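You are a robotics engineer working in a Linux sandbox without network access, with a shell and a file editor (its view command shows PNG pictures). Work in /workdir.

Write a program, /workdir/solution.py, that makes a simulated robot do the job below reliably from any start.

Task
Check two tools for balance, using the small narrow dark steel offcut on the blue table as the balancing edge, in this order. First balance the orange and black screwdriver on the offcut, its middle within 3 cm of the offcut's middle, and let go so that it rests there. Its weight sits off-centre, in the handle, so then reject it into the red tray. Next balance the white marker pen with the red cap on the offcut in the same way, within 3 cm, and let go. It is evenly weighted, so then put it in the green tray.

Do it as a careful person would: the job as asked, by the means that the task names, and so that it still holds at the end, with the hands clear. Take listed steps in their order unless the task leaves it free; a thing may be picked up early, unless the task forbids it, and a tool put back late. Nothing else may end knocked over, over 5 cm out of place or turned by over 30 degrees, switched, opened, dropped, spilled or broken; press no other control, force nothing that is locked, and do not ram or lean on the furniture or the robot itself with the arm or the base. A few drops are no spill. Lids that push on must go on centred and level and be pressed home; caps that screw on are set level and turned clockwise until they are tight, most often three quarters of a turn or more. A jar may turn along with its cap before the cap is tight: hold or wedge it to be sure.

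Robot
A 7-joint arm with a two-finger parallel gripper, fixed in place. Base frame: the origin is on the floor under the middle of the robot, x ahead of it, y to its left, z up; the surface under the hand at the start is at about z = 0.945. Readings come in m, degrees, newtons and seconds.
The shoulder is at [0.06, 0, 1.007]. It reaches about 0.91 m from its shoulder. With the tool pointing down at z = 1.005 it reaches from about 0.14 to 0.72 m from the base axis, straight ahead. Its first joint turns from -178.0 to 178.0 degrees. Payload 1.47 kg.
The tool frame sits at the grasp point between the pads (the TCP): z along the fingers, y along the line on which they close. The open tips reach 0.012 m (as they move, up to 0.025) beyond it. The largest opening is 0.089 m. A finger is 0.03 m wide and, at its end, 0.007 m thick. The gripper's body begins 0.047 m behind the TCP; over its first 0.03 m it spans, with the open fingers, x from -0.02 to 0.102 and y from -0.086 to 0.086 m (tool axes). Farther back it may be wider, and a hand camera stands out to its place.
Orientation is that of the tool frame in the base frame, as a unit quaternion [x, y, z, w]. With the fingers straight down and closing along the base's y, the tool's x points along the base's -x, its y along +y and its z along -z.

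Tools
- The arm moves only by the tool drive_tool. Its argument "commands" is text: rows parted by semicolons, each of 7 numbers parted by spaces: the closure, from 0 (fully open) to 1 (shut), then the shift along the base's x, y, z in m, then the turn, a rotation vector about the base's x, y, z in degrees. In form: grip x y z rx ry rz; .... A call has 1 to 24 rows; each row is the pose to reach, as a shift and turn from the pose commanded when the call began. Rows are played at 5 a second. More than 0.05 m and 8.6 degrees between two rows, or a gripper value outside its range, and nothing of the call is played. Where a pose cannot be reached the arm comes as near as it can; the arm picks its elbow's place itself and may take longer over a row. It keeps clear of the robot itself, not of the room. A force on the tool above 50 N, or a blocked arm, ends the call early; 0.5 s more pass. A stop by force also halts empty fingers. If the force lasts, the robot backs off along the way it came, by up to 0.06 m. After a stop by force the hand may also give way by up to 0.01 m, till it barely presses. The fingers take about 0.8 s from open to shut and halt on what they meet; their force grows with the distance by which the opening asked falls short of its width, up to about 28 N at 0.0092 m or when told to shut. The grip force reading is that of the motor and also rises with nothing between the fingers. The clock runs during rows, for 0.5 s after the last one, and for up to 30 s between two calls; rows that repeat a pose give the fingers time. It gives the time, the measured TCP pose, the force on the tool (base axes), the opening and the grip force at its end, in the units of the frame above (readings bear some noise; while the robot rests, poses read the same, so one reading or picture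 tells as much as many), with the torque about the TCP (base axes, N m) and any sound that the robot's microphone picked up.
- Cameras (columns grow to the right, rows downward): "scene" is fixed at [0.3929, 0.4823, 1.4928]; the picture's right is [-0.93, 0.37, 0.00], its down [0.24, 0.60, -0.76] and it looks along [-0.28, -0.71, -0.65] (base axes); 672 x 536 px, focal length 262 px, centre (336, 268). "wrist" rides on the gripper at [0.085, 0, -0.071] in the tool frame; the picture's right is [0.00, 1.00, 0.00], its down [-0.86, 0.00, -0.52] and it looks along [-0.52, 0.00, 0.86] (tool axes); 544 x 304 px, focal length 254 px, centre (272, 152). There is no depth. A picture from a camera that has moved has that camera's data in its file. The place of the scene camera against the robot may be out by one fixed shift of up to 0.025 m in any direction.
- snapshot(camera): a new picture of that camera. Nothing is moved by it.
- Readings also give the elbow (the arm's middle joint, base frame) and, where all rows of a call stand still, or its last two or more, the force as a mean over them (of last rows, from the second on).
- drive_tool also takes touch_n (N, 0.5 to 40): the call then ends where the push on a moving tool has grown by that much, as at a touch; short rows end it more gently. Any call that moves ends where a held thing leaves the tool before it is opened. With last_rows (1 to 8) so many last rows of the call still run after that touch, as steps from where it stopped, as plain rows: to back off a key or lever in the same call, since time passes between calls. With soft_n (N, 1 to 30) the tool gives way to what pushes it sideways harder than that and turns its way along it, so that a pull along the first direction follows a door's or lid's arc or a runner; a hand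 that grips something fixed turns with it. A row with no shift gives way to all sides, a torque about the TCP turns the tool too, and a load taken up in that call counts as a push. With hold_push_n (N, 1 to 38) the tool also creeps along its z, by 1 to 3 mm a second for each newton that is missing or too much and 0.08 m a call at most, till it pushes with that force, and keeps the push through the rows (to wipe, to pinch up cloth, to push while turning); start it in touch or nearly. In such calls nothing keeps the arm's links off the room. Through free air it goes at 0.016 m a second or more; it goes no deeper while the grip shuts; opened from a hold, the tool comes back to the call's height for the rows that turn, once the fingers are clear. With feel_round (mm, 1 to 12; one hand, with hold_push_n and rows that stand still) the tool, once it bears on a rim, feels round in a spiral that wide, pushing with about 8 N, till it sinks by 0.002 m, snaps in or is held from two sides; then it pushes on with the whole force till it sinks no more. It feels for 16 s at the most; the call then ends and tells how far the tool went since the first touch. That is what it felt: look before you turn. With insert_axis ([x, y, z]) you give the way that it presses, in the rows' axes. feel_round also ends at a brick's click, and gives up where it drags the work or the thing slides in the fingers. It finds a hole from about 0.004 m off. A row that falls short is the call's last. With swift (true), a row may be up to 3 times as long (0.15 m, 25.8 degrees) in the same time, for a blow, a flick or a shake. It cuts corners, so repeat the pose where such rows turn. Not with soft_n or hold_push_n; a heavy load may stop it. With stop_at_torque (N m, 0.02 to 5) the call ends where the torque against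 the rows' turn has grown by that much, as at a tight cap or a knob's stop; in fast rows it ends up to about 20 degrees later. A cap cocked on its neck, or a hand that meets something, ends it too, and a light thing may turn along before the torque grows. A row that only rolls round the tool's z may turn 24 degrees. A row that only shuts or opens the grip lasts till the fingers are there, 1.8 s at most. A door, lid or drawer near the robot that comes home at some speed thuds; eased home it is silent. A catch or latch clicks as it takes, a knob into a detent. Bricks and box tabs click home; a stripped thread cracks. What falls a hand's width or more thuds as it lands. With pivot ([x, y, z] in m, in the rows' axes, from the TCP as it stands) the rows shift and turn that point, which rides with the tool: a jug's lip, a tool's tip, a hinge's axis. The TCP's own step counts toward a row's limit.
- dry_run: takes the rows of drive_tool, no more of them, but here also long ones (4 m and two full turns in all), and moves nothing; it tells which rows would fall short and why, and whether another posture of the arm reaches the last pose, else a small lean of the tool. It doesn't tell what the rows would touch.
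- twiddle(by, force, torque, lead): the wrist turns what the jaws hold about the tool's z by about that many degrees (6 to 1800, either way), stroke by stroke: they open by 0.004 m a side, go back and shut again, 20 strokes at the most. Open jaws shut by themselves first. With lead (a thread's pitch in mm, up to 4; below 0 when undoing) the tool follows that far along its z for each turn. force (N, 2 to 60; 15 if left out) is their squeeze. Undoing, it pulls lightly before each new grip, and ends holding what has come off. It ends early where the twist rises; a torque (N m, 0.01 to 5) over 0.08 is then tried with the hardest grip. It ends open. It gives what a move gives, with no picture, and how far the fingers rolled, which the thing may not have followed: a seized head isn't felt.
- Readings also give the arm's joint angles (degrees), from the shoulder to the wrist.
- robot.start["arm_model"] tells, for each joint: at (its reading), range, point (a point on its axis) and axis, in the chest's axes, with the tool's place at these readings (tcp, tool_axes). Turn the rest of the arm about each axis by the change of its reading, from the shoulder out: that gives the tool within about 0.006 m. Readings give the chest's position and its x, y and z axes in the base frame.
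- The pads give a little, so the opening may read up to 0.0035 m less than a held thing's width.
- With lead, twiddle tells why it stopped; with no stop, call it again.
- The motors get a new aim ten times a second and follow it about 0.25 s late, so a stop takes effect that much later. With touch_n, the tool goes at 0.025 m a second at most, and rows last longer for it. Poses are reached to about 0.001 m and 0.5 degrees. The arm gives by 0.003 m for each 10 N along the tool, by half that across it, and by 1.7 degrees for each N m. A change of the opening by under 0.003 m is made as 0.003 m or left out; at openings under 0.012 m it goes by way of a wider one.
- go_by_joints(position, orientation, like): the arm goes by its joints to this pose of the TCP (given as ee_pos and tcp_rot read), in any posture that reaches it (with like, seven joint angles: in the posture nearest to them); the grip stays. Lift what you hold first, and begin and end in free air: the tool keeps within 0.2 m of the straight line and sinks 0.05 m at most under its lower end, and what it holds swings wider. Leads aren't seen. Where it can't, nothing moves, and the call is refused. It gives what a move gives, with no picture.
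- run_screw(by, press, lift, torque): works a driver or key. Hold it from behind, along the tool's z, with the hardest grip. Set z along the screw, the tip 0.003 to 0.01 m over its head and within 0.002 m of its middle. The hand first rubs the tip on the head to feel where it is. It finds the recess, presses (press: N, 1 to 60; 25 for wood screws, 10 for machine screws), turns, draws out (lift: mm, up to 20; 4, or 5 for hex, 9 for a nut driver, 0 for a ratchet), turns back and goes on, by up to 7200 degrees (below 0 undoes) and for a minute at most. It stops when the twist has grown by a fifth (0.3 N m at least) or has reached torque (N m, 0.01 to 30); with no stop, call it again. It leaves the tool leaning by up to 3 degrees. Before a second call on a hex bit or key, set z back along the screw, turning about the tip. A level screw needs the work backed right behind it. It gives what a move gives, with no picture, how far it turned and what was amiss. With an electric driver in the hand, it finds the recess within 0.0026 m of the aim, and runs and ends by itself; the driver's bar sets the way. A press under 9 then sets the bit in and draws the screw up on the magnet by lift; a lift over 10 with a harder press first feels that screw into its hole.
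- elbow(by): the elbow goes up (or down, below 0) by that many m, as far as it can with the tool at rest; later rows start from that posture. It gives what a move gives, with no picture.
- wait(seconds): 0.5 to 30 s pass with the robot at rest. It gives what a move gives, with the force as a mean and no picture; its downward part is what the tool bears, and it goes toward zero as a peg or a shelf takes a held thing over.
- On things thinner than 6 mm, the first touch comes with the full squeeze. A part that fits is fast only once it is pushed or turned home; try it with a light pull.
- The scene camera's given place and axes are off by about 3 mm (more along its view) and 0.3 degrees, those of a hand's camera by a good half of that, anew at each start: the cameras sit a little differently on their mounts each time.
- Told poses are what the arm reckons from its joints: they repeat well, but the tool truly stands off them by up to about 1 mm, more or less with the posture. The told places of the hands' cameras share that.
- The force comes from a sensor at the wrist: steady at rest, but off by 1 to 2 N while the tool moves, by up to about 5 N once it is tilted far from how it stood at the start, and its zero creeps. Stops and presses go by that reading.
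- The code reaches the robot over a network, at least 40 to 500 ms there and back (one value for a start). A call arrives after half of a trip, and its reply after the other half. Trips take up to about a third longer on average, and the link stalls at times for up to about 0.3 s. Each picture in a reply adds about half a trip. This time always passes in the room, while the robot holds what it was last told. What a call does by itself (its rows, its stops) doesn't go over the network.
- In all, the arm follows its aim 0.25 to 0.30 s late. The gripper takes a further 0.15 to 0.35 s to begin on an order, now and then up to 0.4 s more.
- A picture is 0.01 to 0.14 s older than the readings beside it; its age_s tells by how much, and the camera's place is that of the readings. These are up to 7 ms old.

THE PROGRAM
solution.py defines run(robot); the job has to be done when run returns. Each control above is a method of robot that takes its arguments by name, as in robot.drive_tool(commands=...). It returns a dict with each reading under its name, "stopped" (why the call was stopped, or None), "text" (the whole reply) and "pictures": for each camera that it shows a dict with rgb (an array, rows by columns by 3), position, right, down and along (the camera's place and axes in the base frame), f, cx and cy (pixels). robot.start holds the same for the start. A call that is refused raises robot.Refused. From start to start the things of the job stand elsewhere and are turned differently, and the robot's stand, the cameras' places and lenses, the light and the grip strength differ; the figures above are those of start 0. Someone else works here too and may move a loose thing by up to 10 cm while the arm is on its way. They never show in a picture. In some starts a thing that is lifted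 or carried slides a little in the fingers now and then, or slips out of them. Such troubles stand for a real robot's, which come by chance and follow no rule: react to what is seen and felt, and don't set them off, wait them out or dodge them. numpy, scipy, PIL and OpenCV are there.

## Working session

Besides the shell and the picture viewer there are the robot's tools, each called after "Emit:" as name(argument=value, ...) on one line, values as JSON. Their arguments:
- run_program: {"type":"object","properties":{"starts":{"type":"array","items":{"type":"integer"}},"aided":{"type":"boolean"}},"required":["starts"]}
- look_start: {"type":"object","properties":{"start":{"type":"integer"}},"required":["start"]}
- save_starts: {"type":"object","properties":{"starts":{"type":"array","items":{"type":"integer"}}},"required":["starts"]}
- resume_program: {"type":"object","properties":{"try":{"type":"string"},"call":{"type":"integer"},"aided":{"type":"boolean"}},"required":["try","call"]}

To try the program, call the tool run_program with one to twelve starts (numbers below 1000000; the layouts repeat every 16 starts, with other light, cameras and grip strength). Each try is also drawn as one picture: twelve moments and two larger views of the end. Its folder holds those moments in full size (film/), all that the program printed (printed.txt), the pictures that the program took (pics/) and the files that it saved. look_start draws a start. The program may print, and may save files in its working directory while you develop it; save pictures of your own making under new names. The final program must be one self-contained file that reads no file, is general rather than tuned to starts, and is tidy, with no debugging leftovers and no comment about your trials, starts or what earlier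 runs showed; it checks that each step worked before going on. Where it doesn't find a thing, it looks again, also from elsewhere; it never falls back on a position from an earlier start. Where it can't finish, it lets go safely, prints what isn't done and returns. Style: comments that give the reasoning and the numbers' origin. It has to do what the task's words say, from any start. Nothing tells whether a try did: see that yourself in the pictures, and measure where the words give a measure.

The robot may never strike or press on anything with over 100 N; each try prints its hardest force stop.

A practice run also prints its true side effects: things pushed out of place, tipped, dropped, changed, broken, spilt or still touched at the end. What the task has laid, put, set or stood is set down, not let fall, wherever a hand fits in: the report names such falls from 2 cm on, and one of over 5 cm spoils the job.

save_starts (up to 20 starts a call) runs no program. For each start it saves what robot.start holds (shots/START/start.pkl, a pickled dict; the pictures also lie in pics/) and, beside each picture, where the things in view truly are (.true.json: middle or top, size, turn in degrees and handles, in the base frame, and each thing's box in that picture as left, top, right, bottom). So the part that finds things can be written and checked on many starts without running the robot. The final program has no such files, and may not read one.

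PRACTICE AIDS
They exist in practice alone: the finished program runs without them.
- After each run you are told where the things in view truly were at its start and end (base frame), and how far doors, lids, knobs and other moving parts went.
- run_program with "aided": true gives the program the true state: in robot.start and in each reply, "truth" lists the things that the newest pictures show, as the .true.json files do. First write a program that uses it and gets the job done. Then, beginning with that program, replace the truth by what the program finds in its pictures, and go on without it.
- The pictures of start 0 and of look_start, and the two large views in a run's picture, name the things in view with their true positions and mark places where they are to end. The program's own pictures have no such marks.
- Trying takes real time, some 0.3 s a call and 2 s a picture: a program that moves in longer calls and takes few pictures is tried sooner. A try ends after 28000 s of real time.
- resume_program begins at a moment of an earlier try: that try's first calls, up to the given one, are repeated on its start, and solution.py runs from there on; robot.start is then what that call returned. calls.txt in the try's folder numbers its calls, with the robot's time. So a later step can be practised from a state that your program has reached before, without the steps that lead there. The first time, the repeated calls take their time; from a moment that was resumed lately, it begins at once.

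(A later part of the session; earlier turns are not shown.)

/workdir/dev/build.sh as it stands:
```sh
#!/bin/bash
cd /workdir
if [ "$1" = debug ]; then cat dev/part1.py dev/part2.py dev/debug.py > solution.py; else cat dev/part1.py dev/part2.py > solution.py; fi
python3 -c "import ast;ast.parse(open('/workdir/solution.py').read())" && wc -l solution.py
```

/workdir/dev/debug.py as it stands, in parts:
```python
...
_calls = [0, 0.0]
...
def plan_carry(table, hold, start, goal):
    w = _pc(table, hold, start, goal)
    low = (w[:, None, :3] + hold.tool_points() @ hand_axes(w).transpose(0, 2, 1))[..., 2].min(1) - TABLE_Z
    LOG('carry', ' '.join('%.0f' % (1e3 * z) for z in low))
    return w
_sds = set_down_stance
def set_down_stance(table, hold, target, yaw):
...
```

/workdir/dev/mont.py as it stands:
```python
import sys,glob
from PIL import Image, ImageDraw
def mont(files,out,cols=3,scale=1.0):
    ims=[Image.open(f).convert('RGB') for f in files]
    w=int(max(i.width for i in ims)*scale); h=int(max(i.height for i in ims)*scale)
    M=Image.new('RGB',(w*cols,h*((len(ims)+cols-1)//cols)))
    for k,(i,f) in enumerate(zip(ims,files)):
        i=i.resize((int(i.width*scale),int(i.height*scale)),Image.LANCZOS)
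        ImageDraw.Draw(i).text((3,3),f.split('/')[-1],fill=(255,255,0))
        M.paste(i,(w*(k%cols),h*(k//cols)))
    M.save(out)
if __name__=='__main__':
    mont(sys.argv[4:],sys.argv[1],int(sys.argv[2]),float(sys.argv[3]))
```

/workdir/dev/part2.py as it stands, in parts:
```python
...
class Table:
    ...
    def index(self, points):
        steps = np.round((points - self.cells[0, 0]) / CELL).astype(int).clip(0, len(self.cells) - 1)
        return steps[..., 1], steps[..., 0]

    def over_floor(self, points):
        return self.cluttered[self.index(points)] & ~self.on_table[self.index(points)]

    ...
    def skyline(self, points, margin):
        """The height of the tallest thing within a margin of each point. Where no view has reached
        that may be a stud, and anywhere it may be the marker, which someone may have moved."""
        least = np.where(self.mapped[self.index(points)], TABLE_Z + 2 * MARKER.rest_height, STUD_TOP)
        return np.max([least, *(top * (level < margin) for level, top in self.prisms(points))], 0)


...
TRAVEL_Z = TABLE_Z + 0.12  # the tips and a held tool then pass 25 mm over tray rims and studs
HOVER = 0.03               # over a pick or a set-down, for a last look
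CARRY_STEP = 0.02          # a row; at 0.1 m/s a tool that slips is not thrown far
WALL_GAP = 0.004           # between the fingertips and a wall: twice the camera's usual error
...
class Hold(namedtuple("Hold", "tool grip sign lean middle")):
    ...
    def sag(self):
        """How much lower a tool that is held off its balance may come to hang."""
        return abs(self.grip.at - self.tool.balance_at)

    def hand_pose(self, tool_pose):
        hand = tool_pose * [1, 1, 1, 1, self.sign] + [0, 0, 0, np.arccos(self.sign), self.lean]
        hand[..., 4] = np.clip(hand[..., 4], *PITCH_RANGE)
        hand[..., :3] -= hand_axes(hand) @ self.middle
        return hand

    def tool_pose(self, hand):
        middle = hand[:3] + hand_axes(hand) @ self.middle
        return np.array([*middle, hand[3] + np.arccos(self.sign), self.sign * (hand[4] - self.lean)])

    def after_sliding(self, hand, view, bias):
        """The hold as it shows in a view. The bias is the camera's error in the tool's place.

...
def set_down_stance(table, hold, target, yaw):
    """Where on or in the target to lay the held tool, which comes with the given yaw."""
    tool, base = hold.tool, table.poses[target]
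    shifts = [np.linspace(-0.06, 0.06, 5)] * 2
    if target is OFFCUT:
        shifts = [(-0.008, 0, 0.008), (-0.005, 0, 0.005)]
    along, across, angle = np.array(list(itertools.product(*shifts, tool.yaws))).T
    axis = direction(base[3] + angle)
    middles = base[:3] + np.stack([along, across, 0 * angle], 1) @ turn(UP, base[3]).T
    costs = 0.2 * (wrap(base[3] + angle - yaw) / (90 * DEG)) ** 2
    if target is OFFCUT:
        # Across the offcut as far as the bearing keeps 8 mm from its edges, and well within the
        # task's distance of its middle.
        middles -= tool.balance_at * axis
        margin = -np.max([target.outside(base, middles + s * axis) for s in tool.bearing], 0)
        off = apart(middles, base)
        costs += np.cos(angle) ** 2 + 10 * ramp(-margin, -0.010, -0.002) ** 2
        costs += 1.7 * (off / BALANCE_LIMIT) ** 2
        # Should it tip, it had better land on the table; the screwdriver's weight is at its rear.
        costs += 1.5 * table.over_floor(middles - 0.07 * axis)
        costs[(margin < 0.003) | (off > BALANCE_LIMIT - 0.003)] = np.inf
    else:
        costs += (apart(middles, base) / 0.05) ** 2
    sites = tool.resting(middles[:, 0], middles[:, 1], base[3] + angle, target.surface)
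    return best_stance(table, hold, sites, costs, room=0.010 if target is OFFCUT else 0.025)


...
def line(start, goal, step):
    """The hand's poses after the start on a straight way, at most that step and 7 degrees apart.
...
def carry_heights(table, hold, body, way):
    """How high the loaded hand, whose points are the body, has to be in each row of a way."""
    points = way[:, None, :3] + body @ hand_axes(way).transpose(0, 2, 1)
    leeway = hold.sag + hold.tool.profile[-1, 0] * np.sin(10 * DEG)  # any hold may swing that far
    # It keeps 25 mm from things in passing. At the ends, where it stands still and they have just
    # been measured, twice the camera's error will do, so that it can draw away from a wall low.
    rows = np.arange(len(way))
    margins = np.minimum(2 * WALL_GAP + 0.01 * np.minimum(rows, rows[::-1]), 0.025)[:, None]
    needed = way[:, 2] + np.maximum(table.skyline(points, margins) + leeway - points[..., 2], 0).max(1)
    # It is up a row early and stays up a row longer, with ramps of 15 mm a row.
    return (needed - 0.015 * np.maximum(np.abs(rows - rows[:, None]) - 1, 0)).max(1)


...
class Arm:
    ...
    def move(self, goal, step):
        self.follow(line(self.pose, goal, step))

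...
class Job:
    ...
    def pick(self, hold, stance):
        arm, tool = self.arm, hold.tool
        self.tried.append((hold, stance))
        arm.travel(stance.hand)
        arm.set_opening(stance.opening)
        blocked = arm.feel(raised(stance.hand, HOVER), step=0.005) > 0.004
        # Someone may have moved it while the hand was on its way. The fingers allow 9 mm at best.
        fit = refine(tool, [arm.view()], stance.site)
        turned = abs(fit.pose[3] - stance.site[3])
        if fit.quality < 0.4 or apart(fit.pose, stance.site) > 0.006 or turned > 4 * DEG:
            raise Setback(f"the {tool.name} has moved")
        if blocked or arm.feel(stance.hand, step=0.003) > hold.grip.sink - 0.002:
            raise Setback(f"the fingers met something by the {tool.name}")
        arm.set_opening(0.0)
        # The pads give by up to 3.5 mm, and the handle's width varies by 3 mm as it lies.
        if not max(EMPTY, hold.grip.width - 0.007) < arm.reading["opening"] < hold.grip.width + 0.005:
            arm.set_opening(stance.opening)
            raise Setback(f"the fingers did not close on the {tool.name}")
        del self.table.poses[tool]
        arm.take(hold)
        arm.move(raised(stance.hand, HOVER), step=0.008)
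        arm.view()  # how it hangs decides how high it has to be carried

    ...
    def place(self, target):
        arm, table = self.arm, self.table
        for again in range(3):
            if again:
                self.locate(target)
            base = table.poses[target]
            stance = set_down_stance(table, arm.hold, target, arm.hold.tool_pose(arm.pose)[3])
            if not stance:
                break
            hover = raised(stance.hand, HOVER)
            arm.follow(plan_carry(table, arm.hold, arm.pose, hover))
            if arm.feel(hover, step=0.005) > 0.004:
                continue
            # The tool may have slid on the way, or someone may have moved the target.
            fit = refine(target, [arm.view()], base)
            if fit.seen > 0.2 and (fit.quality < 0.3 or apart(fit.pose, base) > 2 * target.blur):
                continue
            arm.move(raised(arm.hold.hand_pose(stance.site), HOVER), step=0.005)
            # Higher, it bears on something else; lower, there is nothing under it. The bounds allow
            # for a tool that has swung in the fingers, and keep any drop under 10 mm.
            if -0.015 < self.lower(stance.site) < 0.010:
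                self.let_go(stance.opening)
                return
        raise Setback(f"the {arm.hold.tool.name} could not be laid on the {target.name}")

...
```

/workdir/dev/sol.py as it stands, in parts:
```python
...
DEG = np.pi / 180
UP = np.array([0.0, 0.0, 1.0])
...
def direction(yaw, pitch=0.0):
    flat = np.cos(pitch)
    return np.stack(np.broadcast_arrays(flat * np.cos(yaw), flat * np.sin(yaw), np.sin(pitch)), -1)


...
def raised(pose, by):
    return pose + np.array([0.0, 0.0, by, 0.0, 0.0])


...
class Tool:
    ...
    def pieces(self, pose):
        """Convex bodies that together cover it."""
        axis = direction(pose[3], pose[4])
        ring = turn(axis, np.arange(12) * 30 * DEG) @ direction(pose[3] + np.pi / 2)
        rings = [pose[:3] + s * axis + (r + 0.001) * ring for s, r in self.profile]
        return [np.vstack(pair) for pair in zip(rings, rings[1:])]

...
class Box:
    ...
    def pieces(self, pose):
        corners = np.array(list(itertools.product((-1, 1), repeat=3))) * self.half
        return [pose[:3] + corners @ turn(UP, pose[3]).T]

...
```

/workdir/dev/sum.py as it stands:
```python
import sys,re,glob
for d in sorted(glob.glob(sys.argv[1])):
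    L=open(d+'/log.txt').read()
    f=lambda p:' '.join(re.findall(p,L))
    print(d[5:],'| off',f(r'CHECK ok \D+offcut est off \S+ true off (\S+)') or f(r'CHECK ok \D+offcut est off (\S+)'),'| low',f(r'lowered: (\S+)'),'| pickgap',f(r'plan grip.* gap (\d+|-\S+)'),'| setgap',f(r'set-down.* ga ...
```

Emit:
run_program(starts=[3,0,8], aided=true)

```text
start 3: the program ran to its end; ended at 706 s after 478 calls; force stops 0; side effects: none; picture: runs/043_start3/film.png
truly, at the start (base frame, m): cross screwdriver middle [0.584, -0.151, 0.96], turned -135.0 degrees; steel offcut middle [0.636, 0.027, 0.95], turned -7.0 degrees; red scrap tray middle [0.269, -0.339, 0.975], turned -135.0 degrees; marker pen middle [0.466, -0.101, 0.954], turned -135.0 degrees; green finished work tray middle [0.504, -0.585, 0.965], turned -107.0 degrees; flange nut middle [0.634, -0.322, 0.99], turned -135.0 degrees
truly, at the end (base frame, m): cross screwdriver middle [0.584, -0.151, 0.96], turned -135.0 degrees; steel offcut middle [0.636, 0.027, 0.95], turned -7.0 degrees; red scrap tray middle [0.269, -0.339, 0.975], turned -135.0 degrees; marker pen middle [0.638, 0.021, 0.962], turned -108.0 degrees; green finished work tray middle [0.504, -0.585, 0.965], turned -107.0 degrees; clamp bar middle [0.767, -0.189, 0.978], turned -135.0 degrees; steel coupon middle [0.775, -0.198, 0.971], turned -135.0 degrees; flange nut middle [0.634, -0.322, 0.99], turned -135.0 degrees; steel clamping fixture middle [0.802, -0.225, 0.976], turned -135.0 degrees; flange nut middle [0.899, -0.056, 0.99], turned -135.0 degrees; steel coupon middle [0.828, -0.251, 0.971], turned -135.0 degrees; clamp bar middle [0.837, -0.26, 0.978], turned -135.0 degrees; flange nut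 middle [0.704, -0.393, 0.99], turned -135.0 degrees; flange nut middle [0.97, -0.127, 0.99], turned -135.0 degrees

start 0: the program ran to its end; ended at 335 s after 237 calls; force stops 0; side effects: none; picture: runs/043_start0/film.png
truly, at the start (base frame, m): cross screwdriver middle [0.479, -0.154, 0.96], turned -135.0 degrees; steel offcut middle [0.453, 0.006, 0.95], turned -2.0 degrees; red scrap tray middle [0.246, -0.338, 0.975], turned 29.0 degrees; marker pen middle [0.658, 0.19, 0.954], turned -135.0 degrees; green finished work tray middle [0.497, -0.578, 0.965], turned -92.0 degrees; flange nut middle [0.598, -0.287, 0.99], turned -135.0 degrees; flange nut middle [0.669, -0.358, 0.99], turned -135.0 degrees
truly, at the end (base frame, m): cross screwdriver middle [0.479, -0.154, 0.96], turned -135.0 degrees; steel offcut middle [0.453, 0.006, 0.95], turned -2.0 degrees; red scrap tray middle [0.246, -0.338, 0.975], turned 29.0 degrees; marker pen middle [0.529, -0.051, 0.953], turned -129.0 degrees; green finished work tray middle [0.497, -0.578, 0.965], turned -92.0 degrees; flange nut middle [0.598, -0.287, 0.99], turned -135.0 degrees; clamp bar middle [0.731, -0.154, 0.978], turned -135.0 degrees; steel clamping fixture middle [0.767, -0.189, 0.976], turned -135.0 degrees; flange nut middle [0.669, -0.358, 0.99], turned -135.0 degrees; steel coupon middle [0.793, -0.216, 0.971], turned -135.0 degrees; clamp bar middle [0.802, -0.225, 0.978], turned -135.0 degrees; flange nut middle [0.864, -0.021, 0.99], turned -135.0 degrees; flange nut middle [0.935, -0.092, 0.99], turned -135.0 degrees

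start 8: the program ran to its end; ended at 649 s after 488 calls; force stops 0; side effects: none; picture: runs/043_start8/film.png
truly, at the start (base frame, m): cross screwdriver middle [0.778, -0.017, 0.96], turned -135.0 degrees; steel offcut middle [0.578, -0.194, 0.95], turned -69.0 degrees; red scrap tray middle [0.27, -0.389, 0.975], turned -44.0 degrees; marker pen middle [0.636, 0.032, 0.954], turned -135.0 degrees; green finished work tray middle [0.506, -0.619, 0.965], turned -32.0 degrees; flange nut middle [0.634, -0.393, 0.99], turned -135.0 degrees; clamp bar middle [0.767, -0.26, 0.978], turned -135.0 degrees; steel coupon middle [0.775, -0.269, 0.971], turned -135.0 degrees
truly, at the end (base frame, m): cross screwdriver middle [0.778, -0.017, 0.96], turned -135.0 degrees; steel offcut middle [0.578, -0.194, 0.95], turned -69.0 degrees; red scrap tray middle [0.27, -0.389, 0.975], turned -44.0 degrees; marker pen middle [0.579, -0.191, 0.962], turned 176.0 degrees; green finished work tray middle [0.506, -0.619, 0.965], turned -32.0 degrees; clamp bar middle [0.767, -0.26, 0.978], turned -135.0 degrees; steel coupon middle [0.775, -0.269, 0.971], turned -135.0 degrees; flange nut middle [0.634, -0.393, 0.99], turned -135.0 degrees; steel clamping fixture middle [0.802, -0.295, 0.976], turned -135.0 degrees; steel coupon middle [0.829, -0.322, 0.971], turned -135.0 degrees; flange nut middle [0.899, -0.127, 0.99], turned -135.0 degrees; clamp bar middle [0.837, -0.331, 0.978], turned -135.0 degrees; flange nut middle [0.704, -0.464, 0.99], turned -135.0 degrees; flange nut middle [0.97, -0.198, 0.99], turned -135.0 degrees
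```

```bash
cd /workdir && dev/build.sh >/dev/null; grep -h "DROP" runs/043_*/log.txt | sed 's/.*DROP//' | sort -s -k2,2n | paste - - - ; tail -12 runs/043_start0/log.txt | cut -c1-200
```

```text
 wall	 setback the marker pen has moved	 h 15 along 3 lat -0 z 0.964
 h 15 along 2 lat -10 z 0.963	 h 15 along 2 lat 1 z 0.963	 h 15 along 1 lat -3 z 0.963
 h 15 along -2 lat 3 z 0.964	 h 15 along 1 lat -1 z 0.964	 h 15 along -1 lat -1 z 0.964
 h 15 along 4 lat -12 z 0.962	 h 15 along -0 lat -3 z 0.962	 h 15 along -1 lat -3 z 0.963
 h 15 along 2 lat 4 z 0.962	 h 15 along 2 lat -4 z 0.963	 h 15 along 1 lat -1 z 0.963
 h 15 along 0 lat -1 z 0.962	 h 15 along 1 lat -4 z 0.962	 h 15 along -1 lat -1 z 0.963
 h 15 along -1 lat 2 z 0.964	 h 15 along 4 lat -8 z 0.962	 h 15 along 2 lat -2 z 0.962
 h 30 along 3 lat 2 z 0.964	 h 30 along 3 lat 7 z 0.964	 h 30 along 13 lat -61 z 0.953
 h 30 along 12 lat 97 z 0.953	 h 30 along 1 lat -1 z 0.963	 h 30 along 2 lat -2 z 0.964
 h 30 along 1 lat 1 z 0.964	 h 30 along -4 lat -7 z 0.963	 h 30 along -5 lat 8 z 0.963
 h 30 along -5 lat -10 z 0.962	 h 30 along 0 lat 1 z 0.963	 h 30 along -0 lat -2 z 0.964
 h 30 along -0 lat -2 z 0.963	 h 30 along 3 lat -7 z 0.962	 h 30 along -2 lat -2 z 0.962
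 h 30 along -1 lat 8 z 0.963	 h 30 along 1 lat -2 z 0.963	 h 30 along -0 lat -8 z 0.963
 h 30 along 5 lat -2 z 0.962		
[212 301.0] picked; opening 0.0167 force 28.0 q [ 11 -15  -9 125  -2  70 -77]
[212 301.0] set-down cost 0.2 open 0.0360 rel -100 off 0.0 gap 75.5
[212 301.0] carry 40 40 40 40 40 39 39 38
[222 315.7]   look marker pen [0.452 0.01  0.954] 0.22 True q [  1 -28   7 128   2  68   5]
[226 321.0]   look marker pen [ 0.532 -0.049  0.954] 0.22 True q [ -6 -23  -6 129   0  53  -7]
[226 321.0] located marker pen (0.531 -0.049 0.9566 yaw -129 pitch -0.4) err along -3.1 lat 0.2 z 3.6 yaw -0.4 (tilt 145.0)
[226 321.0] DROP h 30 along 12 lat 97 z 0.953
[233 329.7]   look offcut [0.455 0.007 0.95 ] 0.22 True q [ -4 -28  10 128   4  68   4]
[233 329.7] located offcut (0.455 0.007 0.9500 yaw -2 pitch 0.0) err along 1.6 lat 1.5 z 0.0 yaw -0.5 (tilt 0.0)
[237 335.0]   look marker pen [ 0.531 -0.049  0.954] 0.22 True q [-11 -23  -3 129   2  53  -8]
[237 335.0] located marker pen (0.531 -0.049 0.9571 yaw -129 pitch -0.4) err along -3.0 lat 0.2 z 4.1 yaw -0.4 (tilt 145.0)
[237 335.0] DROP wall
```

```bash
cd /workdir && python3 - <<'E'
f='dev/part2.py'; s=open(f).read()
def rep(a,b):
    global s
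    assert s.count(a)==1,(s.count(a),a); s=s.replace(a,b)
rep('''        return abs(self.grip.at - self.tool.balance_at)

''','''        return abs(self.grip.at - self.tool.balance_at)

    @property
    def leeway(self):
        """The room to keep under it: its sag, and the 10 degrees that any hold may swing."""
        return self.sag + self.tool.profile[-1, 0] * np.sin(10 * DEG)

    @property
    def hover(self):
        """How high it is held for a look: no higher than it needs, since a round tool that falls
        0.03 m may bounce and roll 0.1 m, whereas from half that it stays where it lands."""
        return min(HOVER, self.leeway + 0.003)

''')
rep('''    leeway = hold.sag + hold.tool.profile[-1, 0] * np.sin(10 * DEG)  # any hold may swing that far
''','')
rep('''    needed = way[:, 2] + np.maximum(table.skyline(points, margins) + leeway - points[..., 2], 0).max(1)
''','''    lacking = table.skyline(points, margins) + hold.leeway - points[..., 2]
    needed = way[:, 2] + np.maximum(lacking, 0).max(1)
''')
rep('''        costs += 1.5 * table.over_floor(middles - 0.07 * axis)
''','''        costs += 1.5 * table.over_floor(middles - 0.07 * axis)
        # Should it roll, it had better do so along the table's edge than over it.
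        for aside in (-0.1, -0.05, 0.05, 0.1):
            costs += 0.5 * table.over_floor(middles + aside * np.cross(UP, axis))
''')
rep('''        arm.move(raised(stance.hand, HOVER), step=0.008)
''','''        arm.move(raised(stance.hand, hold.hover), step=0.008)
''')
rep('''            hover = raised(stance.hand, HOVER)
''','''            hover = raised(stance.hand, arm.hold.hover)
''')
rep('''            arm.move(raised(arm.hold.hand_pose(stance.site), HOVER), step=0.005)
''','''            arm.move(raised(arm.hold.hand_pose(stance.site), arm.hold.hover), step=0.005)
''')
rep('''HOVER = 0.03               # over a pick or a set-down, for a last look
''','''HOVER = 0.03               # over a pick, for a last look with the tips clear of the thicker tool
''')
open(f,'w').write(s)
E
grep -n "HOVER" dev/part2.py; dev/build.sh debug
```

```text
162:HOVER = 0.03               # over a pick, for a last look with the tips clear of the thicker tool
198:        return min(HOVER, self.leeway + 0.003)
243:    reach = stretch(raised(hands, HOVER))
332:        if stretch(raised(hand, HOVER)) < MAX_STRETCH:
571:        blocked = arm.feel(raised(stance.hand, HOVER), step=0.005) > 0.004
623:        arm.move(overhead(arm.pose, arm.pose[2] + HOVER), step=0.006)
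1264 solution.py
```

Emit:
run_program(starts=[308,4,351,319,346,9,1,12], aided=true)

```text
start 308: the program ran to its end; ended at 265 s after 175 calls; force stops 0; side effects: none; picture: runs/044_start308/film.png
truly, at the start (base frame, m): cross screwdriver middle [0.725, 0.211, 0.96], turned -135.0 degrees; steel offcut middle [0.461, -0.018, 0.95], turned 95.0 degrees; red scrap tray middle [0.243, -0.328, 0.975], turned -49.0 degrees; marker pen middle [0.658, -0.08, 0.954], turned -135.0 degrees; green finished work tray middle [0.565, -0.604, 0.965], turned 153.0 degrees
truly, at the end (base frame, m): cross screwdriver middle [0.241, -0.326, 0.964], turned 119.0 degrees; steel offcut middle [0.461, -0.018, 0.95], turned 95.0 degrees; red scrap tray middle [0.243, -0.328, 0.975], turned -49.0 degrees; marker pen middle [0.537, -0.591, 0.958], turned 133.0 degrees; green finished work tray middle [0.565, -0.604, 0.965], turned 153.0 degrees; flange nut middle [0.634, -0.322, 0.99], turned -135.0 degrees; flange nut middle [0.704, -0.393, 0.99], turned -135.0 degrees; clamp bar middle [0.767, -0.189, 0.978], turned -135.0 degrees; steel coupon middle [0.775, -0.198, 0.971], turned -135.0 degrees; steel clamping fixture middle [0.802, -0.225, 0.976], turned -135.0 degrees
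truly, parts that move: cover glass drawer slides from 0 (shut) to 82 (open) mm: -0 at the start, -0 to -0 on the way, -0 at the end
screwdriver to offcut: the screwdriver slipped out of the fingers

start 4: the program ran to its end; ended at 273 s after 175 calls; force stops 0; side effects: none; picture: runs/044_start4/film.png
truly, at the start (base frame, m): cross screwdriver middle [0.725, 0.211, 0.96], turned -135.0 degrees; steel offcut middle [0.461, -0.018, 0.95], turned 95.0 degrees; red scrap tray middle [0.243, -0.328, 0.975], turned -49.0 degrees; marker pen middle [0.658, -0.08, 0.954], turned -135.0 degrees; green finished work tray middle [0.565, -0.604, 0.965], turned 153.0 degrees
truly, at the end (base frame, m): cross screwdriver middle [0.247, -0.328, 0.964], turned 121.0 degrees; steel offcut middle [0.461, -0.018, 0.95], turned 95.0 degrees; red scrap tray middle [0.243, -0.328, 0.975], turned -49.0 degrees; marker pen middle [0.541, -0.588, 0.958], turned 133.0 degrees; green finished work tray middle [0.565, -0.604, 0.965], turned 153.0 degrees; flange nut middle [0.634, -0.322, 0.99], turned -135.0 degrees; clamp bar middle [0.767, -0.189, 0.978], turned -135.0 degrees; steel clamping fixture middle [0.802, -0.225, 0.976], turned -135.0 degrees
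screwdriver to offcut: the screwdriver slipped out of the fingers

start 351: the program ran to its end; ended at 237 s after 152 calls; force stops 0; side effects: none; picture: runs/044_start351/film.png
truly, at the start (base frame, m): cross screwdriver middle [0.525, 0.024, 0.96], turned -135.0 degrees; steel offcut middle [0.357, -0.098, 0.95], turned -112.0 degrees; red scrap tray middle [0.244, -0.302, 0.975], turned -130.0 degrees; marker pen middle [0.454, -0.147, 0.954], turned -135.0 degrees; green finished work tray middle [0.512, -0.581, 0.965], turned -100.0 degrees
truly, at the end (base frame, m): cross screwdriver middle [0.24, -0.301, 0.964], turned 99.0 degrees; steel offcut middle [0.357, -0.098, 0.95], turned -112.0 degrees; red scrap tray middle [0.244, -0.302, 0.975], turned -130.0 degrees; marker pen middle [0.509, -0.581, 0.958], turned 129.0 degrees; green finished work tray middle [0.512, -0.581, 0.965], turned -100.0 degrees; flange nut middle [0.634, -0.322, 0.99], turned -135.0 degrees; flange nut middle [0.704, -0.393, 0.99], turned -135.0 degrees

start 319: the program ran to its end; ended at 312 s after 174 calls; force stops 0; side effects: none; picture: runs/044_start319/film.png
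truly, at the start (base frame, m): cross screwdriver middle [0.525, 0.024, 0.96], turned -135.0 degrees; steel offcut middle [0.357, -0.098, 0.95], turned -112.0 degrees; red scrap tray middle [0.244, -0.302, 0.975], turned -130.0 degrees; marker pen middle [0.454, -0.147, 0.954], turned -135.0 degrees; green finished work tray middle [0.512, -0.581, 0.965], turned -100.0 degrees
truly, at the end (base frame, m): cross screwdriver middle [0.241, -0.3, 0.964], turned 100.0 degrees; steel offcut middle [0.357, -0.098, 0.95], turned -112.0 degrees; red scrap tray middle [0.244, -0.302, 0.975], turned -130.0 degrees; marker pen middle [0.511, -0.579, 0.958], turned 130.0 degrees; green finished work tray middle [0.512, -0.581, 0.965], turned -100.0 degrees; flange nut middle [0.634, -0.322, 0.99], turned -135.0 degrees; flange nut middle [0.704, -0.393, 0.99], turned -135.0 degrees; clamp bar middle [0.767, -0.189, 0.978], turned -135.0 degrees; steel coupon middle [0.775, -0.198, 0.971], turned -135.0 degrees
screwdriver to red tray: the screwdriver slipped out of the fingers

start 346: the program ran to its end; ended at 285 s after 153 calls; force stops 0; side effects: none; picture: runs/044_start346/film.png
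truly, at the start (base frame, m): cross screwdriver middle [0.513, -0.143, 0.96], turned -135.0 degrees; steel offcut middle [0.373, -0.417, 0.95], turned -133.0 degrees; red scrap tray middle [0.258, -0.329, 0.975], turned -135.0 degrees; marker pen middle [0.631, 0.045, 0.954], turned -135.0 degrees; green finished work tray middle [0.477, -0.643, 0.965], turned -134.0 degrees
truly, at the end (base frame, m): cross screwdriver middle [0.259, -0.327, 0.964], turned 35.0 degrees; steel offcut middle [0.373, -0.417, 0.95], turned -133.0 degrees; red scrap tray middle [0.258, -0.329, 0.975], turned -135.0 degrees; marker pen middle [0.479, -0.639, 0.958], turned 127.0 degrees; green finished work tray middle [0.477, -0.643, 0.965], turned -134.0 degrees; flange nut middle [0.563, -0.393, 0.99], turned -135.0 degrees; flange nut middle [0.634, -0.464, 0.99], turned -135.0 degrees

start 9: the program ran to its end; ended at 287 s after 193 calls; force stops 0; side effects: none; picture: runs/044_start9/film.png
truly, at the start (base frame, m): cross screwdriver middle [0.774, 0.066, 0.96], turned -135.0 degrees; steel offcut middle [0.45, -0.095, 0.95], turned 173.0 degrees; red scrap tray middle [0.296, -0.289, 0.975], turned 40.0 degrees; marker pen middle [0.638, 0.013, 0.954], turned -135.0 degrees; green finished work tray middle [0.508, -0.539, 0.965], turned 151.0 degrees; flange nut middle [0.634, -0.322, 0.99], turned -135.0 degrees
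truly, at the end (base frame, m): cross screwdriver middle [0.296, -0.286, 0.964], turned 169.0 degrees; steel offcut middle [0.45, -0.094, 0.95], turned 173.0 degrees; red scrap tray middle [0.296, -0.289, 0.975], turned 40.0 degrees; marker pen middle [0.479, -0.524, 0.958], turned -69.0 degrees; green finished work tray middle [0.508, -0.539, 0.965], turned 151.0 degrees; flange nut middle [0.634, -0.322, 0.99], turned -135.0 degrees; flange nut middle [0.704, -0.393, 0.99], turned -135.0 degrees
truly, parts that move: cover glass drawer slides from 0 (shut) to 82 (open) mm: -0 at the start, -0 to -0 on the way, -0 at the end
screwdriver to offcut: the screwdriver has moved
screwdriver to offcut: the screwdriver slipped out of the fingers

start 1: the program ran to its end; ended at 219 s after 151 calls; force stops 0; side effects: none; picture: runs/044_start1/film.png
truly, at the start (base frame, m): cross screwdriver middle [0.706, 0.095, 0.96], turned -135.0 degrees; steel offcut middle [0.388, -0.078, 0.95], turned 100.0 degrees; red scrap tray middle [0.214, -0.302, 0.975], turned 33.0 degrees; marker pen middle [0.625, 0.116, 0.954], turned -135.0 degrees; green finished work tray middle [0.451, -0.492, 0.965], turned -39.0 degrees; flange nut middle [0.598, -0.287, 0.99], turned -135.0 degrees; clamp bar middle [0.731, -0.154, 0.978], turned -135.0 degrees; steel coupon middle [0.74, -0.163, 0.971], turned -135.0 degrees; flange nut middle [0.669, -0.358, 0.99], turned -135.0 degrees; steel clamping fixture middle [0.767, -0.189, 0.976], turned -135.0 degrees
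truly, at the end (base frame, m): cross screwdriver middle [0.215, -0.3, 0.964], turned 84.0 degrees; steel offcut middle [0.388, -0.077, 0.95], turned 100.0 degrees; red scrap tray middle [0.214, -0.302, 0.975], turned 33.0 degrees; marker pen middle [0.451, -0.491, 0.958], turned 150.0 degrees; green finished work tray middle [0.451, -0.492, 0.965], turned -39.0 degrees; flange nut middle [0.598, -0.287, 0.99], turned -135.0 degrees; flange nut middle [0.669, -0.358, 0.99], turned -135.0 degrees; clamp bar middle [0.731, -0.154, 0.978], turned -135.0 degrees; steel clamping fixture middle [0.767, -0.189, 0.976], turned -135.0 degrees; clamp bar middle [0.802, -0.225, 0.978], turned -135.0 degrees
truly, parts that move: cover glass drawer slides from 0 (shut) to 82 (open) mm: -0 at the start, -0 to -0 on the way, -0 at the end

start 12: the program ran to its end; ended at 254 s after 171 calls; force stops 0; side effects: none; picture: runs/044_start12/film.png
truly, at the start (base frame, m): cross screwdriver middle [0.498, 0.006, 0.96], turned -135.0 degrees; steel offcut middle [0.513, -0.143, 0.95], turned -46.0 degrees; red scrap tray middle [0.26, -0.286, 0.975], turned -132.0 degrees; marker pen middle [0.703, 0.222, 0.954], turned -135.0 degrees; green finished work tray middle [0.449, -0.562, 0.965], turned 136.0 degrees
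truly, at the end (base frame, m): cross screwdriver middle [0.258, -0.287, 0.964], turned 179.0 degrees; steel offcut middle [0.513, -0.143, 0.95], turned -46.0 degrees; red scrap tray middle [0.26, -0.286, 0.975], turned -132.0 degrees; marker pen middle [0.447, -0.561, 0.957], turned 127.0 degrees; green finished work tray middle [0.449, -0.562, 0.965], turned 136.0 degrees; flange nut middle [0.634, -0.322, 0.99], turned -135.0 degrees; flange nut middle [0.704, -0.393, 0.99], turned -135.0 degrees
truly, parts that move: cover glass drawer slides from 0 (shut) to 82 (open) mm: -0 at the start, -0 to -0 on the way, -0 at the end
marker pen to offcut: the marker pen has moved
```

```bash
cd /workdir && python3 dev/sum.py 'runs/044_*' | cut -c1-200; for s in 4 351 9 1 346; do echo "--- $s"; egrep "set-down|carry|CHECK ok.*offcut|SETBACK" runs/044_start$s/log.txt | cut -c13-150; done
```

```text
044_start1 | off 15.0 1.4 | low 0.4 0.9 0.4 4.5 | pickgap 23 56 89 63 | setgap 53 24 69 49 | grips -0.015 -0.015 0.000 0.000 | F  |  
044_start12 | off 16.0 1.4 | low 0.4 0.1 -0.1 0.7 | pickgap 87 57 318 79 58 | setgap 20 24 52 49 | grips -0.015 -0.015 0.000 0.000 0.000 | F  |  
044_start308 | off 12.2 2.0 | low 0.9 0.2 0.4 2.6 | pickgap 123 99 128 5 174 | setgap 183 138 34 124 30 | grips -0.015 -0.015 -0.015 0.000 0.000 | F  |  
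044_start319 | off 13.6 2.2 | low 1.2 0.6 0.0 0.3 | pickgap 96 31 27 58 26 | setgap 18 24 24 30 47 | grips -0.015 -0.015 -0.015 0.000 0.000 | F  |  
044_start346 | off 14.1 4.2 | low 0.8 0.2 0.2 0.0 | pickgap 52 6 85 5 | setgap 5 27 5 36 | grips -0.047 -0.047 0.000 0.000 | F  |  
044_start351 | off 10.6 2.0 | low 0.5 0.4 0.0 -0.3 | pickgap 98 30 58 25 | setgap 19 24 30 47 | grips -0.015 -0.015 0.000 0.000 | F  |  
044_start4 | off 17.7 5.4 | low 1.2 -0.1 0.4 0.4 | pickgap 123 134 183 4 176 | setgap 184 184 34 123 30 | grips -0.015 -0.015 -0.015 0.000 0.000 | F  |  
044_start9 | off 12.4 3.0 | low -0.3 -0.1 -0.6 0.1 | pickgap 16 15 9 45 64 59 | setgap 28 29 24 47 39 | grips -0.015 -0.015 -0.015 -0.015 0.000 0.000 | F  |  
--- 4
set-down cost 1.7 open 0.0460 rel 30 off 12.2 gap 184.9
carry 31 39 39 39 39 39 39 51 66 81 81 81 86 86 86 86 86 86 86 86 86 86 86 86 86 85 70 55
SETBACK the screwdriver slipped out of the fingers
set-down cost 1.7 open 0.0460 rel 30 off 12.2 gap 184.7
carry 32 39 39 39 39 39 51 66 81 81 81 81 81 86 86 86 86 86 86 86 86 86 86 86 86 85 70 55
CHECK ok screwdriver offcut est off 17.0 true off 17.7 z 0.9700 tilt 22.0
set-down cost 0.0 open 0.0460 rel -10 off 0.0 gap 34.6
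carry 39 39 39 39 39 39 39 39 44 59 74 74 74 64 79 81 81 81 81 81 81 81 81 81
set-down cost 0.4 open 0.0360 rel 60 off 0.0 gap 123.8
carry 22 29 29 29 29 29 29 29 29 29 29 29 29 29 29 29
CHECK ok marker pen offcut est off 4.8 true off 5.4 z 0.9640 tilt 0.0
set-down cost 0.4 open 0.0360 rel -20 off 30.0 gap 30.2
carry 29 29 29 29 29 29 29 37 37 37 49 64 76 76 77 77 77 77 77 77 77 77 77 77 62 52 52 52 52 52 52
--- 351
set-down cost 2.9 open 0.0460 rel 30 off 12.2 gap 19.5
carry 31 39 39 39 39 39 39 39 39 39 39 39 39 39 39 39 39 39 39 39 39 39 39
CHECK ok screwdriver offcut est off 8.8 true off 10.6 z 0.9700 tilt 0.0
set-down cost 0.0 open 0.0460 rel 50 off 0.0 gap 24.1
carry 39 54 69 74 74 81 81 81 81 81 81 81 81 81 81 81 81
set-down cost 0.3 open 0.0360 rel 70 off 0.0 gap 30.8
carry 22 29 29 29 29 29 29 29 29 29 29 29 29 29 29 29 29
CHECK ok marker pen offcut est off 3.0 true off 2.0 z 0.9640 tilt 0.0
set-down cost 0.2 open 0.0360 rel 50 off 0.0 gap 47.9
carry 29 29 29 29 29 29 39 54 69 69 72 76 76 76 76 72 76 76 76 68 53 52 52 52 52 52 52 52
--- 9
SETBACK the screwdriver has moved
set-down cost 1.5 open 0.0460 rel 0 off 10.5 gap 28.9
carry 31 39 39 39 51 66 81 81 81 81 83 86 86 86 86 86 86 86 85 74
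SETBACK the screwdriver slipped out of the fingers
set-down cost 1.4 open 0.0460 rel 0 off 10.5 gap 29.0
carry 32 39 39 39 39 39 39 39 39 39 39 39 39 39 39 39
CHECK ok screwdriver offcut est off 9.4 true off 12.4 z 0.9700 tilt 22.0
set-down cost 0.1 open 0.0460 rel 130 off 0.0 gap 24.1
carry 39 46 61 76 76 78 78 80 81 81 81 81 81 81 81 81
set-down cost 0.4 open 0.0360 rel 90 off 0.0 gap 47.7
carry 22 29 29 29 29 29 29 29 29 29 29 29 29 29 29 29
CHECK ok marker pen offcut est off 2.3 true off 3.0 z 0.9640 tilt 0.0
set-down cost 0.4 open 0.0360 rel 140 off 30.0 gap 39.0
carry 29 29 29 29 29 38 45 60 75 77 77 77 71 71 71 71 71 56 52 52 52 52 52 52
--- 1
set-down cost 1.6 open 0.0460 rel 30 off 12.2 gap 53.1
carry 32 39 51 66 81 81 81 81 81 80 83 86 85 86 86 86 86 86 86 86 86 84 69 54
CHECK ok screwdriver offcut est off 12.8 true off 15.0 z 0.9700 tilt 0.0
set-down cost 0.1 open 0.0460 rel 50 off 0.0 gap 24.1
carry 39 39 39 48 63 78 81 81 81 81 81 81 81 81 81 81 81
set-down cost 0.1 open 0.0360 rel 80 off 0.0 gap 69.5
carry 22 29 29 29 29 29 29 38 53 68 76 76 76 76 76 76 76 76 76 68 53
CHECK ok marker pen offcut est off 0.3 true off 1.4 z 0.9640 tilt 0.0
set-down cost 0.0 open 0.0360 rel 10 off 0.0 gap 49.7
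carry 29 29 29 40 55 70 76 76 76 76 76 72 72 72 72 72 72 72 57 52 52 52 52
--- 346
set-down cost 6.3 open 0.0455 rel 10 off 10.4 gap 5.1
carry 41 53 64 64 64 64 68 68 68 68 68 68 68 68 68 68 68 68 68 74 89 104 106 106 106 106 106 106 106 106 106 106 106 101 101
CHECK ok screwdriver offcut est off 11.8 true off 14.1 z 0.9700 tilt 0.0
set-down cost 0.4 open 0.0515 rel -10 off 0.0 gap 27.6
carry 50 60 70 81 91 101 106 106 106 106 106 106 106 106 106
set-down cost 5.7 open 0.0250 rel -160 off 5.0 gap 5.8
carry 22 29 29 29 29 29 29 29 29 29 29 35 36 38 38 38 38 38 39 54 69 69 69 71 71 71 71 71 71 71
CHECK ok marker pen offcut est off 5.7 true off 4.2 z 0.9640 tilt 0.0
set-down cost 0.4 open 0.0360 rel 80 off 0.0 gap 36.8
carry 34 43 53 63 63 48 37 29 36 51 52 52 51 51 51 52 52 52 52 52 52 52
```

```bash
cd /workdir && python3 - <<'E'
f='dev/debug.py'; s=open(f).read()
s=s.replace('''    return w
''','''    im = np.full((*table.mapped.shape, 3), 120, np.uint8); im[table.on_table] = 170
    im[table.mapped] = (255, 200, 150); im[table.mapped & table.cluttered] = (60, 60, 60); im[table.clutter_distance < 0] = 0
    for th, p in table.poses.items():
        for c in th.pieces(p): cv2.polylines(im, [cv2.convexHull(np.stack(table.index(c)[::-1], -1).astype(np.int32))], True, (0, 160, 0), 1)
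    for p, z in zip(w, low):
        t = hold.tool_pose(p); e = [table.index(t[:3] + a * direction(t[3]))[::-1] for a in hold.tool.profile[[0, -1], 0]]
        cv2.line(im, tuple(map(int, e[0])), tuple(map(int, e[1])), (0, 0, 255) if z > 0.06 else (0, 255, 255), 1)
    cv2.imwrite('map%03d.png' % _calls[0], im[250:850, 660:1110][::-1])
    return w
''',1)
open(f,'w').write(s)
E
dev/build.sh debug
```

```text
1272 solution.py
```

Emit:
run_program(starts=[20,17], aided=true)

```text
start 20: the program ran to its end; ended at 314 s after 173 calls; force stops 0; side effects: none; picture: runs/045_start20/film.png
truly, at the start (base frame, m): cross screwdriver middle [0.725, 0.211, 0.96], turned -135.0 degrees; steel offcut middle [0.461, -0.018, 0.95], turned 95.0 degrees; red scrap tray middle [0.243, -0.328, 0.975], turned -49.0 degrees; marker pen middle [0.658, -0.08, 0.954], turned -135.0 degrees; green finished work tray middle [0.565, -0.604, 0.965], turned 153.0 degrees; flange nut middle [0.634, -0.322, 0.99], turned -135.0 degrees; flange nut middle [0.704, -0.393, 0.99], turned -135.0 degrees; clamp bar middle [0.767, -0.189, 0.978], turned -135.0 degrees; steel coupon middle [0.775, -0.198, 0.971], turned -135.0 degrees
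truly, at the end (base frame, m): cross screwdriver middle [0.245, -0.329, 0.964], turned 121.0 degrees; steel offcut middle [0.461, -0.018, 0.95], turned 95.0 degrees; red scrap tray middle [0.243, -0.328, 0.975], turned -49.0 degrees; marker pen middle [0.542, -0.588, 0.958], turned 134.0 degrees; green finished work tray middle [0.565, -0.604, 0.965], turned 153.0 degrees; flange nut middle [0.634, -0.322, 0.99], turned -135.0 degrees; flange nut middle [0.704, -0.393, 0.99], turned -135.0 degrees; clamp bar middle [0.767, -0.189, 0.978], turned -135.0 degrees; steel clamping fixture middle [0.802, -0.225, 0.976], turned -135.0 degrees; steel coupon middle [0.828, -0.251, 0.971], turned -135.0 degrees
truly, parts that move: cover glass drawer slides from 0 (shut) to 82 (open) mm: -0 at the start, -0 to -0 on the way, -0 at the end
screwdriver to offcut: the screwdriver slipped out of the fingers

start 17: the program ran to its end; ended at 273 s after 173 calls; force stops 0; side effects: none; picture: runs/045_start17/film.png
truly, at the start (base frame, m): cross screwdriver middle [0.706, 0.095, 0.96], turned -135.0 degrees; steel offcut middle [0.388, -0.078, 0.95], turned 100.0 degrees; red scrap tray middle [0.214, -0.302, 0.975], turned 33.0 degrees; marker pen middle [0.625, 0.116, 0.954], turned -135.0 degrees; green finished work tray middle [0.451, -0.492, 0.965], turned -39.0 degrees; flange nut middle [0.598, -0.287, 0.99], turned -135.0 degrees; flange nut middle [0.669, -0.358, 0.99], turned -135.0 degrees; clamp bar middle [0.731, -0.154, 0.978], turned -135.0 degrees; steel coupon middle [0.74, -0.163, 0.971], turned -135.0 degrees
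truly, at the end (base frame, m): cross screwdriver middle [0.211, -0.302, 0.964], turned 162.0 degrees; steel offcut middle [0.388, -0.077, 0.95], turned 100.0 degrees; red scrap tray middle [0.214, -0.302, 0.975], turned 33.0 degrees; marker pen middle [0.451, -0.492, 0.958], turned 151.0 degrees; green finished work tray middle [0.451, -0.492, 0.965], turned -39.0 degrees; flange nut middle [0.598, -0.287, 0.99], turned -135.0 degrees; flange nut middle [0.669, -0.358, 0.99], turned -135.0 degrees; clamp bar middle [0.731, -0.154, 0.978], turned -135.0 degrees; steel coupon middle [0.74, -0.163, 0.971], turned -135.0 degrees; steel clamping fixture middle [0.767, -0.189, 0.976], turned -135.0 degrees; steel coupon middle [0.793, -0.216, 0.971], turned -135.0 degrees; clamp bar middle [0.802, -0.225, 0.978], turned -135.0 degrees
truly, parts that move: cover glass drawer slides from 0 (shut) to 82 (open) mm: -0 at the start, -0 to -0 on the way, -0 at the end
screwdriver to red tray: the screwdriver slipped out of the fingers
```

```bash
cd /workdir && ls runs/045_*/map*; python3 dev/mont.py /tmp/maps.png 5 0.7 runs/045_start20/map*.png runs/045_start17/map*.png
```

```text
runs/045_start17/map028.png
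runs/045_start17/map063.png
runs/045_start17/map085.png
runs/045_start17/map120.png
runs/045_start17/map155.png
runs/045_start20/map048.png
runs/045_start20/map084.png
runs/045_start20/map119.png
runs/045_start20/map154.png
```

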